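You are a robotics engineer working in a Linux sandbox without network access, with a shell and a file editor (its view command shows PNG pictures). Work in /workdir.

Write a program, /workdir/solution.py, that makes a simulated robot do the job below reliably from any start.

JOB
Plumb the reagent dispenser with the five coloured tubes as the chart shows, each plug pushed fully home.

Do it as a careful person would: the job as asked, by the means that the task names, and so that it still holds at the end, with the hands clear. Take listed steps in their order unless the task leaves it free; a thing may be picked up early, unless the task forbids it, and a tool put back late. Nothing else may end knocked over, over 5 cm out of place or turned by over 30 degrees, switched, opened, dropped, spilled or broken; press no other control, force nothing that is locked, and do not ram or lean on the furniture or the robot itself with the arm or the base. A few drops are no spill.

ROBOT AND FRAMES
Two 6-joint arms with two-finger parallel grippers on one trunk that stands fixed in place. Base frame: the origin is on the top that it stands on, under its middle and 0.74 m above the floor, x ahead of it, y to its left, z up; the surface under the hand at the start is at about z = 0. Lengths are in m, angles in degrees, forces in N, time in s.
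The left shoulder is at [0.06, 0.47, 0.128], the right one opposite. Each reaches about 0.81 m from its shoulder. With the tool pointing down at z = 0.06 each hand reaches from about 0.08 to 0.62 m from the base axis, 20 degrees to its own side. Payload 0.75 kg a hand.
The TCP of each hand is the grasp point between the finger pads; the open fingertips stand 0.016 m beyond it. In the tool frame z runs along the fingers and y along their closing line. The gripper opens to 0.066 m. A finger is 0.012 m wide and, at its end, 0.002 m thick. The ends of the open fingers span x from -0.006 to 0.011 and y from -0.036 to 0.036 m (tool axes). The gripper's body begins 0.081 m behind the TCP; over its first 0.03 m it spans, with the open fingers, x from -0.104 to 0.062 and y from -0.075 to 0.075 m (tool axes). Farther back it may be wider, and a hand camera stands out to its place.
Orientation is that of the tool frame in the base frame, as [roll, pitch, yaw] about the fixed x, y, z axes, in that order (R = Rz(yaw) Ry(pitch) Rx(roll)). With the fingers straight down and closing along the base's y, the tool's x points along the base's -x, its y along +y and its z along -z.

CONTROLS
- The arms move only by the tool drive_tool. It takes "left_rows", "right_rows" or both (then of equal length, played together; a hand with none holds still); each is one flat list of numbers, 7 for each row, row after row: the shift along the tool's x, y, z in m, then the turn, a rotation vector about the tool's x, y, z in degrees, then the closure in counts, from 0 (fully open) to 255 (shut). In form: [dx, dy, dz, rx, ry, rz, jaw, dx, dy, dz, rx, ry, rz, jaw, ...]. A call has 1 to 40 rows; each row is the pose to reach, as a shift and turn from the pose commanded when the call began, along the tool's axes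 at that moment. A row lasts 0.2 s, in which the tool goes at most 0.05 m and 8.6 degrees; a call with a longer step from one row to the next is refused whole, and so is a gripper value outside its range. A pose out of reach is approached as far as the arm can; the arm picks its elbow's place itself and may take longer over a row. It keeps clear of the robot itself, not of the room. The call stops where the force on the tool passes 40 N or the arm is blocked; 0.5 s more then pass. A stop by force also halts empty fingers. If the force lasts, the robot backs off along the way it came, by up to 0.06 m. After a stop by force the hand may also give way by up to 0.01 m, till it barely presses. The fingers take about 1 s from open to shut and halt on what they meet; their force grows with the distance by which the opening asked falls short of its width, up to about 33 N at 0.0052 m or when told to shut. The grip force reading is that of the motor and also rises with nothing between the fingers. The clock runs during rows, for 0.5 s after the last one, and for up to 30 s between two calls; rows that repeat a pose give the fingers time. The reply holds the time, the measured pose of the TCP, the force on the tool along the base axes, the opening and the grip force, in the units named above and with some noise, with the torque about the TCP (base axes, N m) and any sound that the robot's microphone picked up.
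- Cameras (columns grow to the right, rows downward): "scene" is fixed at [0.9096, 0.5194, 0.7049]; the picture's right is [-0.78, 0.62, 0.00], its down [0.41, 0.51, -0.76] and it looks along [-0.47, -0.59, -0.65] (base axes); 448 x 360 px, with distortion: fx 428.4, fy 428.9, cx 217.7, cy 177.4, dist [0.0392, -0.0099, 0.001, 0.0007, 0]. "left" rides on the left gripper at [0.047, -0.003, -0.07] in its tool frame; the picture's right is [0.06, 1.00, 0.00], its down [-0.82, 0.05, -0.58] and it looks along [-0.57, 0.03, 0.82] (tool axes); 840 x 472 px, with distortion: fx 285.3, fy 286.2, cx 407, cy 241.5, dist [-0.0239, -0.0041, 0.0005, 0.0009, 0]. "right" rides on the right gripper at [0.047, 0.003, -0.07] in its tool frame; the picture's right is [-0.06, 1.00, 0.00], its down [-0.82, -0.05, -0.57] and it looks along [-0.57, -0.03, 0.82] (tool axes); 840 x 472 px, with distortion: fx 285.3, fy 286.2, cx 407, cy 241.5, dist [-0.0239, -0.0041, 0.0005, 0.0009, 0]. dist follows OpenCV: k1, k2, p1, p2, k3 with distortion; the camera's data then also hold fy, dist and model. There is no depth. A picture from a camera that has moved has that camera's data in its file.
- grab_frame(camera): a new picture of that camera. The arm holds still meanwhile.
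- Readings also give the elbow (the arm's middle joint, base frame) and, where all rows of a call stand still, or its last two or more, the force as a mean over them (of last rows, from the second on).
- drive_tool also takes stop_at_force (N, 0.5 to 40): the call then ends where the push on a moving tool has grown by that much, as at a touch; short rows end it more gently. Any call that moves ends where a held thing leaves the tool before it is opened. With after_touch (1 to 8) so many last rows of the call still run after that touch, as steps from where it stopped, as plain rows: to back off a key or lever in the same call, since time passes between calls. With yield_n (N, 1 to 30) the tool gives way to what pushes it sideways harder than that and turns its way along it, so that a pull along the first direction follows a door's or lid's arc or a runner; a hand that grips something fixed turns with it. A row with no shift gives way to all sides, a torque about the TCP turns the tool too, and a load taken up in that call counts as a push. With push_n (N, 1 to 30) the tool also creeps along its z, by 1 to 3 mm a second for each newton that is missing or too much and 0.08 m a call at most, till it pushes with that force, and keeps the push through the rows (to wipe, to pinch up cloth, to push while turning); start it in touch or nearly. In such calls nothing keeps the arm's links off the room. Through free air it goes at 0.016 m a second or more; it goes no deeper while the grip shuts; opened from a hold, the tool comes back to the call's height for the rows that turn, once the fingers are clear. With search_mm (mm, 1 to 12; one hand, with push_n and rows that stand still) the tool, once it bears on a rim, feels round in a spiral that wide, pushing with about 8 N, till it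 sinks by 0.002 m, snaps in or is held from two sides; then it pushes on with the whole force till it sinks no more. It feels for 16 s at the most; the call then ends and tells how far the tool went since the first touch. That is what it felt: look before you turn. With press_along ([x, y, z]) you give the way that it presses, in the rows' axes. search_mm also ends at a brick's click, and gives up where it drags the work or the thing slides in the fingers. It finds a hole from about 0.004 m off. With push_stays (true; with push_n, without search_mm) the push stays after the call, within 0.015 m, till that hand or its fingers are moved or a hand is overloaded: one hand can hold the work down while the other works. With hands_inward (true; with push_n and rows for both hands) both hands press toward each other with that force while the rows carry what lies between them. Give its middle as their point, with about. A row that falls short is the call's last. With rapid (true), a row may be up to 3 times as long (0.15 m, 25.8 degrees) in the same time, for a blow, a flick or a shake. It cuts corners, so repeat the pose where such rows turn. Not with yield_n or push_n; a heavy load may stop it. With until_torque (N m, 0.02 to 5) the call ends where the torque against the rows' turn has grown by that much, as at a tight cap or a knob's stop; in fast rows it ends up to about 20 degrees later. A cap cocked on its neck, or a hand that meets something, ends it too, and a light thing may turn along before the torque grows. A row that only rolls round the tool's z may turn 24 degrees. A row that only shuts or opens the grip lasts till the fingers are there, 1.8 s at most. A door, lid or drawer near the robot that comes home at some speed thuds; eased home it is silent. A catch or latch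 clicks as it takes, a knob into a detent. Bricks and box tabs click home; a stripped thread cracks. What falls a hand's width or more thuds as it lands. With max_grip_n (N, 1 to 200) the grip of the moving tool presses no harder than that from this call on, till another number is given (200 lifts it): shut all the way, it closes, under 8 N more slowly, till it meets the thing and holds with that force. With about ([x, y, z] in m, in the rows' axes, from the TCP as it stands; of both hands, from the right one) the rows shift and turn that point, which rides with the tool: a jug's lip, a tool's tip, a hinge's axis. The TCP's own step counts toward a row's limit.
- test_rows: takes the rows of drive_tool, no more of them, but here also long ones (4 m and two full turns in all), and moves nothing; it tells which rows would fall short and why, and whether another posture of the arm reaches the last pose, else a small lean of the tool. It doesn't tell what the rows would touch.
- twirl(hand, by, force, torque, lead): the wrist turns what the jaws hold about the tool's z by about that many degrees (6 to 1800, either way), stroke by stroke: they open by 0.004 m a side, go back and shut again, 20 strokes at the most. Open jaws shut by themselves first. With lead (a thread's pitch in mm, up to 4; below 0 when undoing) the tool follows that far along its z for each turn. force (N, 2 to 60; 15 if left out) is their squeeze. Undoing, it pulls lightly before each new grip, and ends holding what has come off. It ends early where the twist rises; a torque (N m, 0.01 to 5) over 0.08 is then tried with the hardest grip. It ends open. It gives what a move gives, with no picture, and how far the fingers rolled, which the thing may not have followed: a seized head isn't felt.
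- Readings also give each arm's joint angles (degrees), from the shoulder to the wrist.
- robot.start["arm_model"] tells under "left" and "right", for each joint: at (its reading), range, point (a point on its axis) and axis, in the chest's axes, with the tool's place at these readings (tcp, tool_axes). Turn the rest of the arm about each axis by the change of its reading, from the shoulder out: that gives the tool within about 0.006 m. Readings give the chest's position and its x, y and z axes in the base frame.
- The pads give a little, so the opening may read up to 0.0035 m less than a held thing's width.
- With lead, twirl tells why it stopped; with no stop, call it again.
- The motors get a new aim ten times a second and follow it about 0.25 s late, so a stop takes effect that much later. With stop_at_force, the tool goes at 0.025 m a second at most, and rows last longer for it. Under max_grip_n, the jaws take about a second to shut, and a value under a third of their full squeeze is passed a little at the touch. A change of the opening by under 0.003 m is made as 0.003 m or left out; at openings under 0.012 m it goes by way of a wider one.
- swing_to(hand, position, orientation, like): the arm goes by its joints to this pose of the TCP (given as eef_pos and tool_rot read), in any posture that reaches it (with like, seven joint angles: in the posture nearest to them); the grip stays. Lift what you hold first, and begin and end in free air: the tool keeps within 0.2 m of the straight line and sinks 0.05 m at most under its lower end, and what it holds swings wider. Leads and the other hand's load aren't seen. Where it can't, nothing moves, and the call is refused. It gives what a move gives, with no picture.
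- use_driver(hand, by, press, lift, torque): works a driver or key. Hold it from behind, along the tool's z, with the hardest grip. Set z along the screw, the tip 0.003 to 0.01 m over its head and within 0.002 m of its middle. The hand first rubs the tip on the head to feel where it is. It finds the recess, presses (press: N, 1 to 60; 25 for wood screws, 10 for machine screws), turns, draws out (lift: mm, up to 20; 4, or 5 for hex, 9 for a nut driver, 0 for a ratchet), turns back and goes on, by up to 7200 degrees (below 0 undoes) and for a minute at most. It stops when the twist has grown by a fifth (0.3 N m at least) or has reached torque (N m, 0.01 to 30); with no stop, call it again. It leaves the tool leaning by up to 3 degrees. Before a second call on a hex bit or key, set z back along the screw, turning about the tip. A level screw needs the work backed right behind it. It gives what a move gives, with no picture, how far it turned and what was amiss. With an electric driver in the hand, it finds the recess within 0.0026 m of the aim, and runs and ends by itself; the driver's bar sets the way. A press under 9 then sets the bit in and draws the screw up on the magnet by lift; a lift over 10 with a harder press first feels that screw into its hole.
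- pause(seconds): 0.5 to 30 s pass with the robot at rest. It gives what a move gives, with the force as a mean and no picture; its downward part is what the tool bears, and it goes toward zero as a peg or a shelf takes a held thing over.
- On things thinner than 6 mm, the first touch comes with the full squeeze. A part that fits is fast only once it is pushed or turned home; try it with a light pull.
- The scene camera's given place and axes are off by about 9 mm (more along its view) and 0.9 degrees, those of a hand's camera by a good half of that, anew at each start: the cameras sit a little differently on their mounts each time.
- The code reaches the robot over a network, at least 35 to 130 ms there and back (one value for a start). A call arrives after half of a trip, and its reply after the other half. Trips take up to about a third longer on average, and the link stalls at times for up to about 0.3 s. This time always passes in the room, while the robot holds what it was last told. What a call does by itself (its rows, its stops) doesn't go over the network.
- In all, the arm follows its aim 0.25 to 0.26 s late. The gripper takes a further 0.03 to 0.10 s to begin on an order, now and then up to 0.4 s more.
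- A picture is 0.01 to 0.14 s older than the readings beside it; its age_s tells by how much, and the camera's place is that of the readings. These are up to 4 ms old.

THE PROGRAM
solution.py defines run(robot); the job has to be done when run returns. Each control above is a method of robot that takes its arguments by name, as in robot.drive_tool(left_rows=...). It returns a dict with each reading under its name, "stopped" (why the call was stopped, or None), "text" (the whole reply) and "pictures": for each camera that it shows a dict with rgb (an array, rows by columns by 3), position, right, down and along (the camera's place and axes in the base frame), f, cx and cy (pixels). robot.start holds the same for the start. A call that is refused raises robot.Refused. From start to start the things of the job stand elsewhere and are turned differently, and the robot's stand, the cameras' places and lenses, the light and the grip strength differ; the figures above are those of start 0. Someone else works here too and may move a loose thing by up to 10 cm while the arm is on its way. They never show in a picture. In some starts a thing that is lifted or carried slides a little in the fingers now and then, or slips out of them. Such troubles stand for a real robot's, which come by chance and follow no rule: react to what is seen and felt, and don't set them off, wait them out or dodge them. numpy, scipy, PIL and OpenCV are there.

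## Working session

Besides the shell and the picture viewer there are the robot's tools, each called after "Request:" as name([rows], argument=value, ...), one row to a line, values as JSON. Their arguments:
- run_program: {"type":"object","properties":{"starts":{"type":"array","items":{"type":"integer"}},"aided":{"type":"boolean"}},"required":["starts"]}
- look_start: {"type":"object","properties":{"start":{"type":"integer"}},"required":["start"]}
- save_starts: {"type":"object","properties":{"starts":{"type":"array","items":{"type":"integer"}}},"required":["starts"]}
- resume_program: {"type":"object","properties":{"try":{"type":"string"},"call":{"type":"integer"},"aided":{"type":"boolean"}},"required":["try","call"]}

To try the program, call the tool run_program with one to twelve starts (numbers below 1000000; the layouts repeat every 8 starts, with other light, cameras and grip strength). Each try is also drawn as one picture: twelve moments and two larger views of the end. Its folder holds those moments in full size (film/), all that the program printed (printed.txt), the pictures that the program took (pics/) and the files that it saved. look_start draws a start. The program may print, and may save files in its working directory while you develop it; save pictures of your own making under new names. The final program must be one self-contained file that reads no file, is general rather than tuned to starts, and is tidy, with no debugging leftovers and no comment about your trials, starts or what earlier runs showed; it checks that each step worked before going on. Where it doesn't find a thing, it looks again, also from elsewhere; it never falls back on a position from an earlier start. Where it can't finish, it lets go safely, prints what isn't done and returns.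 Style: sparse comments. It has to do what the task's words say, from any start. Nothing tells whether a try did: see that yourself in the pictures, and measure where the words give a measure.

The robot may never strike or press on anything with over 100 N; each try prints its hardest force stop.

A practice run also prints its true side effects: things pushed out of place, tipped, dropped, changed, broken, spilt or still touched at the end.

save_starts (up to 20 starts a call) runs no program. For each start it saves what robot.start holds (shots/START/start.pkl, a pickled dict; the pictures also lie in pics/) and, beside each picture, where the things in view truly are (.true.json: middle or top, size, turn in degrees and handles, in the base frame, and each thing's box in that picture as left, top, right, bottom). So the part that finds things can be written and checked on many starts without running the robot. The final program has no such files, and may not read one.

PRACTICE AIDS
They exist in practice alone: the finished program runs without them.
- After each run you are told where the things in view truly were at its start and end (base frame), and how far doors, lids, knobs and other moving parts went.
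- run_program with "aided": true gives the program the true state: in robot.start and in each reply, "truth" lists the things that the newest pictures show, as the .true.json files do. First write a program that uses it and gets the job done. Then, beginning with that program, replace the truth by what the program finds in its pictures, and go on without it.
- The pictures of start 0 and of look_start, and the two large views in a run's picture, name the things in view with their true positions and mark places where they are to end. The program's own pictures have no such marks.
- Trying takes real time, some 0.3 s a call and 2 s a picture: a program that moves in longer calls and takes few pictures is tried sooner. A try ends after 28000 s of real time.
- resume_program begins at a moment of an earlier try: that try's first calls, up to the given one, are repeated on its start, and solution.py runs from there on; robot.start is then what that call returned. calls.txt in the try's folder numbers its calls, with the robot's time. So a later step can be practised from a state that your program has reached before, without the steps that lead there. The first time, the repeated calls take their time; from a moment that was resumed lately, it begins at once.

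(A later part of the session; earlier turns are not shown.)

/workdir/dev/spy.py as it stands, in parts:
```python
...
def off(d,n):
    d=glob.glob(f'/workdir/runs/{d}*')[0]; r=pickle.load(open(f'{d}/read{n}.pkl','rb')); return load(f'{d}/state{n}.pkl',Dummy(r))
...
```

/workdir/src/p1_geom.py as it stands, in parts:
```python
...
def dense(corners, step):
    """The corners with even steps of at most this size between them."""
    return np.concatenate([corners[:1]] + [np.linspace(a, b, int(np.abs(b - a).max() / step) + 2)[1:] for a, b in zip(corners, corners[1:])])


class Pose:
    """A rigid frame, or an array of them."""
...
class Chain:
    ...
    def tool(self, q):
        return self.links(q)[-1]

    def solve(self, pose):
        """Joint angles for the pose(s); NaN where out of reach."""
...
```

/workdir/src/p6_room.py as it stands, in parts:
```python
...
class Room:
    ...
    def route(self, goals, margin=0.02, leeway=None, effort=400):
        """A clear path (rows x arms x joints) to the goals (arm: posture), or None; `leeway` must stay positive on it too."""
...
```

View /workdir/tmp/m.png

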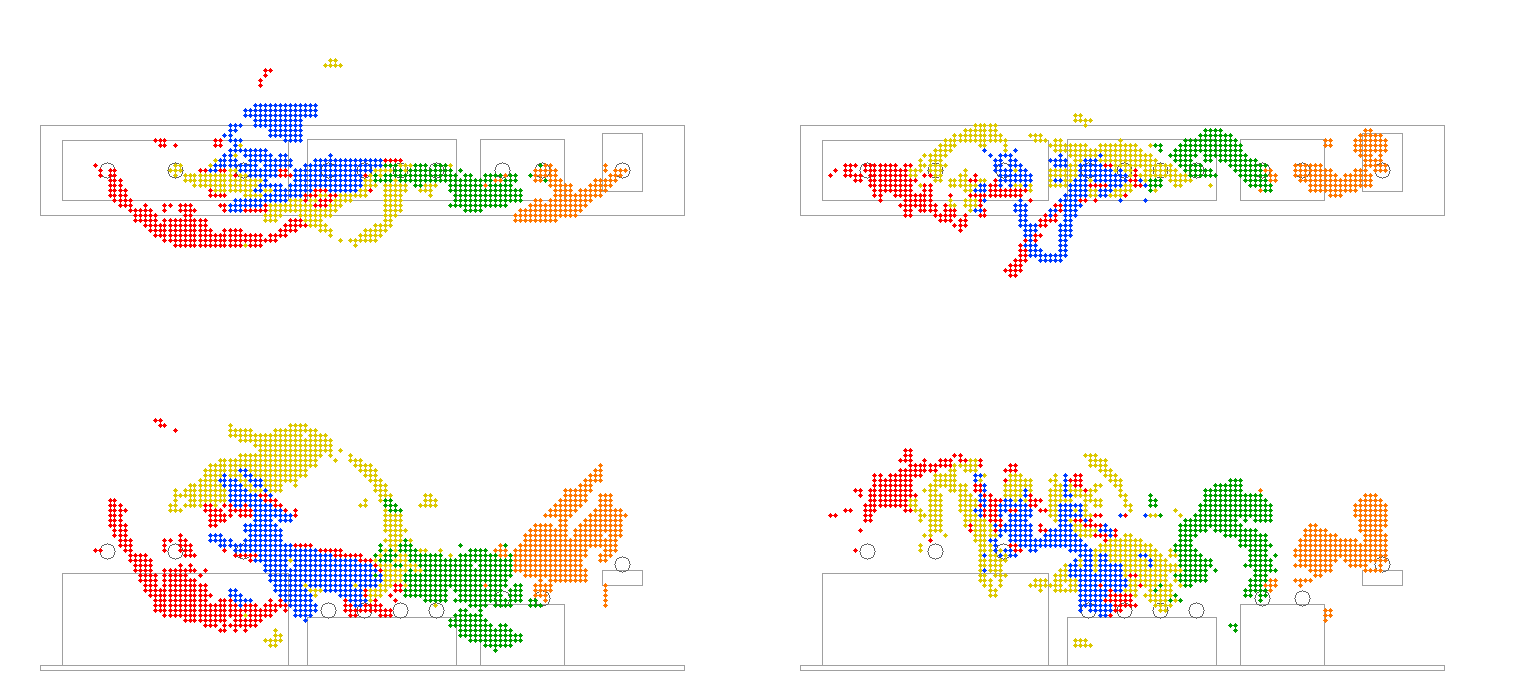

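```bash
cd /workdir/dev; cat > t25.py <<'E'
from spy import *
j=off('029_start3',366); L,R=j.arms
q=L.nominal.solve(Pose((0.36,0.44,0.26),ry(170))); p=dense(j.room.route({L:q}),8)
T=L.chain.tool(p[:,0])
for k in range(0,len(p),2): print(T.p[k].round(3),T.R[k,:,2].round(2),T.R[k,:,1].round(2),p[k,0].round())
E
python t25.py; sed -n 366,371p ../runs/029_start3/calls.txt
```

```text
[-0.027  0.054  0.104] [ 0.66 -0.45 -0.6 ] [0.58 0.82 0.01] [ 65.  12. 116. -85.  23.  96.]
[-0.023  0.054  0.146] [ 0.67 -0.45 -0.59] [0.56 0.83 0.02] [ 65.   8. 112. -70.  26.  81.]
[-0.027  0.054  0.184] [ 0.66 -0.45 -0.6 ] [0.58 0.82 0.01] [ 65.   5. 109. -56.  28.  65.]
[0.045 0.132 0.226] [ 0.74 -0.2  -0.64] [0.32 0.95 0.07] [ 55.   2. 101. -47.  42.  55.]
[0.08  0.217 0.261] [ 0.7   0.01 -0.72] [0.09 0.99 0.1 ] [ 45.   0.  94. -38.  57.  45.]
[0.084 0.295 0.293] [ 0.57  0.13 -0.81] [-0.06  0.99  0.11] [ 36.  -2.  87. -29.  71.  36.]
[0.065 0.357 0.326] [ 0.42  0.14 -0.9 ] [-0.13  0.99  0.1 ] [ 26.  -4.  80. -19.  85.  26.]
[0.029 0.404 0.362] [ 0.28  0.08 -0.96] [-0.13  0.99  0.04] [ 16.  -6.  72. -10.  99.  16.]
[-0.018  0.437  0.4  ] [ 0.17 -0.03 -0.99] [-0.08  1.   -0.04] [  6.  -8.  65.  -1. 113.   7.]
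[-0.009  0.436  0.348] [ 0.17 -0.03 -0.99] [-0.08  1.   -0.04] [  6. -12.  80.  -1. 102.   7.]
[-0.012  0.437  0.29 ] [ 0.17 -0.03 -0.99] [-0.08  1.   -0.04] [  6. -15.  95.  -1.  90.   6.]
366 558.1 s grab_frame
367 563.2 s drive_tool
368 565.9 s drive_tool
369 567.1 s drive_tool
370 567.2 s grab_frame
371 568.3 s drive_tool
```

```bash
cd /workdir; ls; wc -l src/*.py dev/*.py; cat solution.py; cat dev/core.py dev/full.py dev/spy.py
```

```text
dev
pics
runs
shots
solution.py
src
start0
tmp
   305 src/p1_geom.py
    50 src/p2_model.py
   392 src/p3_vision.py
   244 src/p4_plugs.py
   203 src/p5_arm.py
   139 src/p6_room.py
   136 src/p7_survey.py
   139 src/p8_plan.py
   473 src/p9_job.py
    21 dev/ba0.py
    70 dev/ba1.py
    78 dev/ba2.py
    25 dev/cam.py
    28 dev/ch1.py
    36 dev/collect.py
     4 dev/core.py
    12 dev/draw.py
     7 dev/e1.py
    15 dev/e10.py
    17 dev/e2.py
    18 dev/e3.py
    20 dev/e4.py
    22 dev/e5.py
     9 dev/e6.py
     5 dev/e7.py
    27 dev/e8.py
    12 dev/e9.py
    24 dev/fr2.py
    21 dev/fs.py
    43 dev/fs2.py
     6 dev/full.py
    21 dev/ke.py
    21 dev/ke2.py
    49 dev/kin.py
    63 dev/lab.py
    18 dev/lay.py
    29 dev/lib0.py
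    17 dev/mont.py
     9 dev/pics.py
    14 dev/plot.py
    22 dev/reach.py
    42 dev/rec.py
    67 dev/spy.py
    15 dev/t1.py
    12 dev/t10.py
    11 dev/t11.py
    22 dev/t12.py
     8 dev/t13.py
     8 dev/t14.py
    50 dev/t15.py
    39 dev/t16.py
    39 dev/t17.py
    50 dev/t18.py
    10 dev/t19.py
    13 dev/t2.py
    10 dev/t20.py
    12 dev/t21.py
    19 dev/t22.py
    16 dev/t23.py
    25 dev/t24.py
     5 dev/t25.py
    15 dev/t3.py
    19 dev/t4.py
    16 dev/t5.py
    12 dev/t6.py
     5 dev/t7.py
    31 dev/t8.py
     8 dev/t9.py
    22 dev/tl.py
  3465 total
import sys; sys.path.insert(0,'/workdir/dev')
from full import run
import glob
for _f in sorted(glob.glob('/workdir/src/p*.py')): exec(compile(open(_f).read(),_f,'exec'),globals())
np.set_printoptions(precision=4,suppress=True,linewidth=170)
import pickle,json,time
from spy import *
def run(robot):
    fresh(robot)
    try: core.run(robot)
    except Exception: print(traceback.format_exc()[-900:])
    finish()
from rec import *
import re
VERB=[1]
def truth(job,col):
    return [((np.array(t['centre'])-Rec.F).round(3).tolist(),t['yaw'],t['tilt']) for t in job.link.readings.get('truth',[]) if t['name']==col+' plug']
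def P_(*a,**k): print(*a,**k,file=Rec.log,flush=True)
def spy():
    Rec.ims=[]; Rec.log=open('log.txt','w'); Rec.presses=[]
    if hasattr(Job,'_spied'): return
    Job._spied=1
    f0=core.follow_plug; i0=Job.inspect; s0=Job.spot_hanging; l0=Job.locate; p0=core.sight_port; h0=core.standing_height; pr0=Arm.press; a0=Job.advance
    def follow_plug(plug,view):
        r=f0(plug,view)
        if r is None: Rec.ims.append(label(crop(view,plug.frame.p,[plug.frame],100,2),f'lost {view.n}')); return r
        P_(' follow',view.n,(plug.frame.step_to(r.frame)*D6).round(1),'tilt',round(angle(r.axis,-UP))); return r
    def inspect(arm):
        h=arm.held.frame; v=i0(arm); g=arm.grasp; P_(' held',arm.side[0],v.n,'gap',arm.gap,'pad',(g.out(PAD)*1e3).round(1),'lean',angle(g.R[:,2],UP).round(1),'chg',(h.step_to(arm.held.frame)*D6).round(1))
        return v
    def spot(self,tube,c,place,near):
        p=s0(self,tube,c,place,near); o=self.room.other(c); H=o.tool@o.held.frame; w=self.planner.grasps(c,p,near=near)
        P_(' hanging want',place.round(3),'at',p.frame.p.round(3),'held',o.side[0],H.p.round(3),H.R[:,2].round(2),'tilt',round(angle(p.axis,-UP)),'cost',w and round(w[0][0],1))
        return p
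    def sight_port(view,port,plugged,screens):
        f=p0(view,port,plugged,screens); Rec.last=(view,f,screens,plugged); return f
    def locate(self,arm,port):
        fix=l0(self,arm,port); v,f,sc,pl=Rec.last; P=fix@arm.tool@arm.held.frame; tip=P.out(NOSE.z[1]*UP)-mouth(port); d=level(heading(f.frame.R[:,2]))
        P_(' port',port,'hd',round(heading(P.R[:,2]-fix.R@arm.tool.R[:,2])),'fix',(v.pose.step_to(f.frame)*D6).round(1),f.found,round(f.share,2),'tip',(np.array([tip@d,tip@np.cross(UP,d),tip[2]])*1e3).round(1),'tilt',angle(P.R[:,2],-UP).round(1))
        w=v.at(f.frame); im=canvas(w,3)
        for g in dispenser_edges(w.pose.p,pl,[s.placed(fix) for s in sc]): dots(im,w,g.points,(0,255,0),3)
        for g in plug_edges(P.into(w.pose.p),arm.held.colour,True): dots(im,w,P.out(g.points),(255,0,255),3)
        u=(w.project(mouth(port)+.008*UP)*3).astype(int).clip(0,[2500,1400]); Rec.ims.append(label(cv2.copyMakeBorder(im,300,300,300,300,0)[u[1]+100:u[1]+500,u[0]+100:u[0]+500][::-1,::-1].copy(),f'{port} {v.n}'))
        return fix
    def standing_height(view,port,colour):
        r=h0(view,port,colour); P_(' home',port,view.n,r and round(r*1e3,1)); Rec.homes.append(r and round(r*1e3,1))
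        if r is None or r>.0015: Rec.ims.append(label(crop(view,mouth(port),[seat_frame(port,0)],100,2)[::-1,::-1].copy(),f'home {view.n}'))
        return r
    def press(self,pose,force):
        n=len(self.link.heard); pr0(self,pose,force); P=self.tool@self.held.frame; port=min(PORTS,key=lambda p:abs(PORTS[p][0]-P.p[1])); P_(f' [{force}N',round((P.p[2]-seat_frame(port,0).p[2])*1e3,1),self.link.heard[n+7:]+']',end='')
        if force==1: Rec.presses.append(port)
    def advance(self,tube,stuck):
        check(self); P_(f'\n## call {Rec.calls} t={self.link.readings["time"]:.0f} cpu={time.process_time()-Rec.t0:.0f}',tube.colour,'seated',self.seated(tube),'held',[a.side[0] for a in self.holders()],'unsure',list(self.unsure),'STUCK'*stuck)
        try: a0(self,tube,stuck)
        except Trouble as e:
            P_('\n TROUBLE',Rec.calls,e,truth(self,tube.colour),[l.split(', in ')[-1] for l in traceback.format_exc().splitlines() if 'src/p' in l]); print(f'@{Rec.calls}',end=' '); raise
    Rec.homes=[]
    core.standing_height=standing_height; Arm.press=press; Job.advance=advance
    core.follow_plug=follow_plug; Job.inspect=staticmethod(inspect); Job.spot_hanging=spot; Job.locate=locate; core.sight_port=sight_port
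def label(im,t): cv2.putText(im,t,(4,24),0,.8,(0,255,255),2); return im
def frame_of(shot): return np.array([.125,.05,0]) if shot%8 in(1,6,7) else np.array([.375,0,0])
def resume(robot,d,n):
    shot=int(d.split('start')[1]); patch(robot,f'/workdir/runs/{d}/start.pkl',n); spy(); link=Link(robot); job=load(f'/workdir/runs/{d}/state{n}.pkl',link); Rec.F=frame_of(shot); return job
def fresh(robot):
    pickle.dump(dict(robot.start),open('start.pkl','wb')); patch(robot); spy(); Rec.F=frame_of(int(os.getcwd().split('start')[1]))
def finish(cols=6,s=.6):
    if Rec.ims: mont.mont(Rec.ims[-30:],'m.png',cols,s)
    import collections; print('calls',Rec.calls,'cpu',round(time.process_time()-Rec.t0),'pecks',list(collections.Counter(Rec.presses).values()),'homes',[float(h) if h is not None else h for h in Rec.homes])
class Dummy:
    def __init__(s,r): s.readings=r; s.heard=''
def off(d,n):
    d=glob.glob(f'/workdir/runs/{d}*')[0]; r=pickle.load(open(f'{d}/read{n}.pkl','rb')); return load(f'{d}/state{n}.pkl',Dummy(r))
def check(job):
    fv=[a.finger_views for a in job.arms]
    for a in job.arms: a.finger_views=[None]*4
    save(job); pickle.dump({k:v for k,v in job.link.readings.items() if k!='pictures'},open(f'read{Rec.calls}.pkl','wb'))
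    for a,f in zip(job.arms,fv): a.finger_views=f
def brief(r,a):
    s=a.side; return f"t={r['time']} stop={r['stopped']} F={r[s+'_wrist_force']} w={r[s+'_width']} "+' '.join(l for l in r['text'].split('\n') if not l.startswith(('left','right','chest','time')))
```

```bash
cd /workdir; cat src/p1_geom.py src/p2_model.py
```

```text
"""Plumbs the reagent dispenser: five tubes, ten plugs, each pushed home and checked by eye."""
import collections
import contextlib
import copy
import itertools

import cv2
import numpy as np
from scipy import ndimage
from scipy.optimize import least_squares
from scipy.spatial.distance import cdist
from scipy.spatial.transform import Rotation

UP = np.array([0.0, 0.0, 1.0])
SIDES = ("left", "right")


# ---------------------------------------------------------------- geometry

def unit(v):
    v = np.asarray(v, float)
    return v / np.maximum(np.linalg.norm(v, axis=-1, keepdims=True), 1e-12)


def norm(v):
    return np.linalg.norm(v, axis=-1)


def turn(vector):
    return Rotation.from_rotvec(vector).as_matrix()


def turn_vector(matrix):
    return Rotation.from_matrix(matrix).as_rotvec()


def about(axis, degrees):
    a = np.radians(degrees)
    i, j = (axis + 1) % 3, (axis + 2) % 3
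    m = np.zeros(np.shape(a) + (3, 3))
    m[..., axis, axis] = 1
    m[..., i, i] = m[..., j, j] = np.cos(a)
    m[..., j, i] = np.sin(a)
    m[..., i, j] = -np.sin(a)
    return m


def rx(degrees):
    return about(0, degrees)


def ry(degrees):
    return about(1, degrees)


def rz(degrees):
    return about(2, degrees)


def apply(matrix, v):
    return np.einsum("...ij,...j->...i", matrix, v)


def heading(v):
    return np.degrees(np.arctan2(v[..., 1], v[..., 0]))


def level(degrees):
    return rz(degrees)[..., 0]


def wrap(degrees):
    return (degrees + 180) % 360 - 180


def angle(a, b):
    return np.degrees(np.arccos(np.clip(np.sum(unit(a) * unit(b), -1), -1, 1)))


def orthonormal(matrix):
    u, _, v = np.linalg.svd(matrix)
    return u @ v


def grid(**ranges):
    mesh = np.meshgrid(*ranges.values(), indexing="ij")
    return {name: m.ravel().astype(float) for name, m in zip(ranges, mesh)}


def dense(corners, step):
    """The corners with even steps of at most this size between them."""
    return np.concatenate([corners[:1]] + [np.linspace(a, b, int(np.abs(b - a).max() / step) + 2)[1:] for a, b in zip(corners, corners[1:])])


class Pose:
    """A rigid frame, or an array of them."""

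    def __init__(self, p=(0, 0, 0), R=np.eye(3)):
        self.p, self.R = np.asarray(p, float), np.asarray(R, float)

    def __matmul__(self, other):
        return Pose(self.p + apply(self.R, other.p), self.R @ other.R)

    def __getitem__(self, index):
        return Pose(self.p[index], self.R[index])

    def inverse(self):
        back = np.swapaxes(self.R, -1, -2)
        return Pose(-apply(back, self.p), back)

    def out(self, points):
        return self.p + np.asarray(points, float) @ self.R.T

    def into(self, points):
        return (np.asarray(points, float) - self.p) @ self.R

    def shifted(self, v):
        return Pose(self.p + v, self.R)

    def back(self, metres):
        return Pose(self.p - metres * self.R[..., 2], self.R)

    def nudged(self, step):
        return Pose(self.p + step[:3], turn(step[3:6]) @ self.R)

    def step_to(self, other):
        return np.r_[other.p - self.p, turn_vector(other.R @ self.R.T)]

    def line_to(self, other, shift=0.01, degrees=3.0):
        step = self.step_to(other)
        count = int(np.ceil(max(norm(step[:3]) / shift, np.degrees(norm(step[3:])) / degrees, 1)))
        part = np.arange(1, count + 1)[:, None] / count
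        return Pose(self.p + part * step[:3], turn(part * step[3:]) @ self.R)


class Box:
    def __init__(self, x, y, z, frame=Pose()):
        self.lo, self.hi = np.array([x, y, z], float).T
        self.frame = frame

    def placed(self, frame):
        return Box(*zip(self.lo, self.hi), frame @ self.frame)

    def distance(self, points):
        d = np.abs(self.frame.into(points) - (self.lo + self.hi) / 2) - (self.hi - self.lo) / 2
        return norm(np.maximum(d, 0)) + np.minimum(d.max(-1), 0)

    def hides(self, eye, points):
        o = self.frame.into(eye)
        d = self.frame.into(points) - o
        d = np.where(np.abs(d) < 1e-9, 1e-9, d)
        a, b = (self.lo + 5e-4 - o) / d, (self.hi - 5e-4 - o) / d
        near, far = np.minimum(a, b).max(-1), np.maximum(a, b).min(-1)
        return (near < far) & (near < 1) & (far > 0)


class Post:
    """A cylinder along the z axis of its frame."""

    def __init__(self, xy, radius, z, frame=Pose()):
        self.xy, self.radius, self.z, self.frame = np.array(xy, float), radius, np.array(z, float), frame

    def placed(self, frame):
        return Post(self.xy, self.radius, self.z, frame @ self.frame)

    def distance(self, points):
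        p = self.frame.into(points)
        side = norm(p[..., :2] - self.xy) - self.radius
        end = np.maximum(self.z[0] - p[..., 2], p[..., 2] - self.z[1])
        return np.hypot(np.maximum(side, 0), np.maximum(end, 0)) + np.minimum(np.maximum(side, end), 0)

    def hides(self, eye, points):
        o = self.frame.into(eye)
        d = self.frame.into(points) - o
        off = o[:2] - self.xy
        a = np.maximum(np.sum(d[..., :2] ** 2, -1), 1e-12)
        b = d[..., :2] @ off
        disc = b * b - a * (off @ off - (self.radius - 3e-4) ** 2)
        root = np.sqrt(np.maximum(disc, 0))
        dz = np.where(np.abs(d[..., 2]) < 1e-9, 1e-9, d[..., 2])
        t0, t1 = (self.z[0] + 3e-4 - o[2]) / dz, (self.z[1] - 3e-4 - o[2]) / dz
        near = np.maximum((-b - root) / a, np.minimum(t0, t1))
        far = np.minimum((-b + root) / a, np.maximum(t0, t1))
        return (disc > 0) & (near < far) & (near < 1) & (far > 0)


class Group:
    """Solids inside a box; far from the box, only the box is measured."""

    def __init__(self, box, solids):
        self.box, self.solids = box, solids

    def distance(self, points):
        d = np.array(self.box.distance(points))
        near = d < 0.085
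        d[near] = distance_to(self.solids, points[near])
        return d


def distance_to(solids, points):
    d = np.full(np.shape(points)[:-1], 1.0)
    for solid in solids:
        d = np.minimum(d, solid.distance(points))
    return d


def hidden_by(solids, eye, points):
    hidden = np.zeros(np.shape(points)[:-1], bool)
    for solid in solids:
        hidden |= solid.hides(eye, points)
    return hidden


# ---------------------------------------------------------------- arm geometry

UPPER_ARM = np.array([0.0596, 0.0, 0.3])
FOREARM = 0.3
HAND = 0.2
REAL_JOINTS = [0, 1, 3, 4, 5, 6]
STIFFNESS = np.array([75.0, 170.0, 220.0, 42.0, 52.0, 9.0])
FULL_GAP = 0.066


class Chain:
    """Kinematics of one arm, for arrays of postures; only the wrist-bent-down branch is used."""

    def __init__(self, start, side):
        model = start["arm_model"][side]
        self.sign = np.sign(model["axis"][0][2])
        self.shoulder = Pose(np.array(model["point"][1]) + start["chest position"])
        self.offsets = np.zeros(6)
        self.low, self.high = np.array(model["range"])[REAL_JOINTS].T + [[4.0], [-4.0]]
        self.low[2], self.low[4] = 20.0, 10.0

    def changed(self, shoulder, offsets):
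        other = copy.copy(self)
        other.shoulder, other.offsets = shoulder, offsets
        return other

    def links(self, q):
        q = q + self.offsets
        upper = self.shoulder.R @ rz(self.sign * q[..., 0]) @ ry(q[..., 1])
        fore = upper @ ry(q[..., 2])
        R = fore @ rz(self.sign * q[..., 3]) @ ry(q[..., 4]) @ rz(self.sign * q[..., 5])
        elbow = self.shoulder.p + upper @ UPPER_ARM
        wrist = elbow + FOREARM * fore[..., 2]
        return upper, elbow, wrist, Pose(wrist + HAND * R[..., 2], R)

    def tool(self, q):
        return self.links(q)[-1]

    def solve(self, pose):
        """Joint angles for the pose(s); NaN where out of reach."""
        pose = self.shoulder.inverse() @ pose
        w = pose.p - HAND * pose.R[..., 2]
        upper = norm(UPPER_ARM)
        crank = np.degrees(np.arctan2(UPPER_ARM[0], UPPER_ARM[2]))
        cosine = (np.sum(w * w, -1) - upper ** 2 - FOREARM ** 2) / (2 * upper * FOREARM)
        bend = np.arccos(np.where(np.abs(cosine) < 1, cosine, np.nan))
        lean = np.arctan2(norm(w[..., :2]), w[..., 2]) - np.arctan2(FOREARM * np.sin(bend), upper + FOREARM * np.cos(bend))
        lean, bend = np.degrees(lean) - crank, np.degrees(bend) + crank
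        m = np.swapaxes(rz(heading(w)) @ ry(lean + bend), -1, -2) @ pose.R
        return np.stack([self.sign * heading(w), lean, bend,
                         self.sign * np.degrees(np.arctan2(m[..., 1, 2], m[..., 0, 2])),
                         np.degrees(np.arccos(np.clip(m[..., 2, 2], -1, 1))),
                         self.sign * np.degrees(np.arctan2(m[..., 2, 1], -m[..., 2, 0]))], -1) - self.offsets

    def slack(self, q):
        """Degrees to the nearest joint limit."""
        return np.nan_to_num(np.minimum(q - self.low, self.high - q).min(-1), nan=-180.0)

    def spheres(self, q, gap):
        """Centres and radii of spheres that cover the arm, without the fingertips."""
        upper, elbow, wrist, tool = self.links(q)
        hand, radii = hand_spheres(gap)
        hand = tool.p[..., None, :] + hand @ np.swapaxes(tool.R, -1, -2)
        fore = wrist[..., None, :] + np.linspace(0, 1, 9)[:, None] * (elbow - wrist)[..., None, :]
        rod = self.shoulder.p + np.linspace(0.12, 0.3, 6)[:, None] * upper[..., None, :, 2]
        return np.concatenate([hand, fore, rod], -2), np.r_[radii, [0.04] * 7, 0.05, 0.055, [0.03] * 5, 0.045]

    def slop(self, q):
        """Where the joints come to rest beyond their aim: the sag, and the half width of the friction's dead band."""
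        tool = self.tool(q)
        lever = norm((tool.p - 0.1 * tool.R[..., 2] - self.shoulder.p)[..., None, :2])
        sag = np.array([0, 0, 0.53, 0, 0.1, 0]) + lever * [0, 2.15, 0, 0, 0, 0]
        return sag, np.array([0.27, 0, 0.42, 0.17, 0.12, 0.28]) + lever * [0, 1.35, 0, 0, 0, 0]

    def give(self, q, point, force):
        """How far the aims must lead the soft joints for this point of the tool to exert the force."""
        moved = (self.tool(q + 0.01 * np.eye(6)) @ Pose(point)).p - self.tool(q).out(point)
        return np.degrees(moved @ force / np.radians(0.01) / STIFFNESS)


def hand_spheres(gap):
    parts = []
    for s in (-1, 1):
        for x, y, z, r in ((0.006, 0.008, -0.012, 0.008), (0.009, 0.012, -0.027, 0.011),
                           (0.014, 0.016, -0.043, 0.012), (0.012, 0.016, -0.06, 0.013)):
            parts += [(t * x, s * (gap / 2 + y), z, r) for t in (-1, 1)]
        parts += [(t * 0.016, s * y, -0.084, 0.013) for t in (-1, 1) for y in (0.012, 0.039, 0.066)]
        parts += [(x, s * 0.015, z, 0.015) for x, z in ((-0.092, -0.107), (-0.07, -0.118))]
    parts += [(0.048, 0, -0.081, 0.014), (-0.045, 0, -0.125, 0.015)]
    parts += [(0, 0, z, 0.036) for z in (-0.115, -0.145, -0.172)]
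    parts = np.array(parts)
    return parts[:, :3], parts[:, 3]


# ---------------------------------------------------------------- the things, in their own frames

# Dispenser frame: on the table under the row of ports, x to its front, y from the bottles to the nozzle.
PORTS = {"bottle A": (-0.293, 0.119), "bottle B": (-0.225, 0.119), "bottle C": (-0.157, 0.119),
         "valve 1": (-0.072, 0.060), "valve 2": (-0.036, 0.060), "valve 3": (0.0, 0.060), "valve OUT": (0.036, 0.060),
         "pump IN": (0.102, 0.072), "pump OUT": (0.142, 0.072), "nozzle": (0.222, 0.106)}
COLLAR_RADIUS, COLLAR_HEIGHT, BORE_RADIUS = 0.0095, 0.0055, 0.0033
CAP_RADIUS, CAP_Z = 0.0204, (0.098, 0.1125)
PLATE = Box((-0.045, 0.045), (-0.36, 0.284), (0, 0.005))
VALVE = Box((-0.0305, 0.0305), (-0.0925, 0.056), (0.005, 0.053))
PUMP = Box((-0.0303, 0.0303), (0.08, 0.1643), (0.005, 0.0652))
RACK = Box((-0.03, 0.03), (-0.338, -0.112), (0.005, 0.097))
NOZZLE_HEAD = Box((-0.037, 0.021), (0.202, 0.242), (0.085, 0.1))
NOZZLE_STAND = Box((-0.037, 0.018), (0.206, 0.238), (0.005, 0.085))
CAPS = [Post((0, y), CAP_RADIUS, CAP_Z) for name, (y, _) in PORTS.items() if name.startswith("bottle")]
COLLARS = [Post((0, y), COLLAR_RADIUS, (z - COLLAR_HEIGHT, z)) for y, z in PORTS.values()]
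DISPENSER = [PLATE, VALVE, PUMP, RACK, NOZZLE_HEAD, NOZZLE_STAND] + CAPS + COLLARS
BENCH = Box((-0.15, 0.4), (-0.6, 0.6), (-0.1, 0.3))
MAST = Post((0, 0), 0.05, (0, 1.0))

# Chart frame: on the table under the middle of the board's front edge; the print is placed across and up the board.
COLOURS = ("red", "yellow", "blue", "green", "orange")
CHART_FACE = Pose(R=ry(-30))
CHART = [Box((-0.012, 0), (-0.21, 0.21), (0, 0.305), CHART_FACE), Box((-0.195, -0.12), (-0.21, 0.21), (0, 0.2))]
KEY_ACROSS, KEY_UP = -0.176, (0.121, 0.0975, 0.074, 0.0505, 0.027)
DOTS_ACROSS, DOTS_UP = np.array([-0.1765, -0.1345, -0.0925, -0.046, -0.0125, 0.021, 0.0545, 0.097, 0.131, 0.1795]), 0.191

# Plug frame: in the middle of the hexagonal body, z toward the nose, y through two corners of the hexagon.
BODY_HALF, BODY_RADIUS, BODY_FLAT = 0.0106, 0.0081, 0.007
NOSE = Post((0, 0), 0.0026, (BODY_HALF, 0.0206))
SLEEVE = Post((0, 0), 0.0033, (-0.0187, -BODY_HALF))
TUBE_RADIUS, TAIL = 0.002, -0.035 * UP


def stem(port):
    """A seated plug with the start of its tube."""
    y, z = PORTS[port]
    return [Post((0, y), BODY_RADIUS, (0, z + 2 * BODY_HALF)), Post((0, y), SLEEVE.radius, (0, z + 0.04))]


def mouth(port):
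    return np.array([0, *PORTS[port]])


def arch(a, b):
    """The space in which a tube between two ports may stand."""
    middle = (mouth(a) + mouth(b)) / 2
    return Post((0, 0), 0.11, np.array([-0.5, 0.5]) * abs(PORTS[a][0] - PORTS[b][0]), Pose(middle + 0.02 * UP, rx(90)))
```

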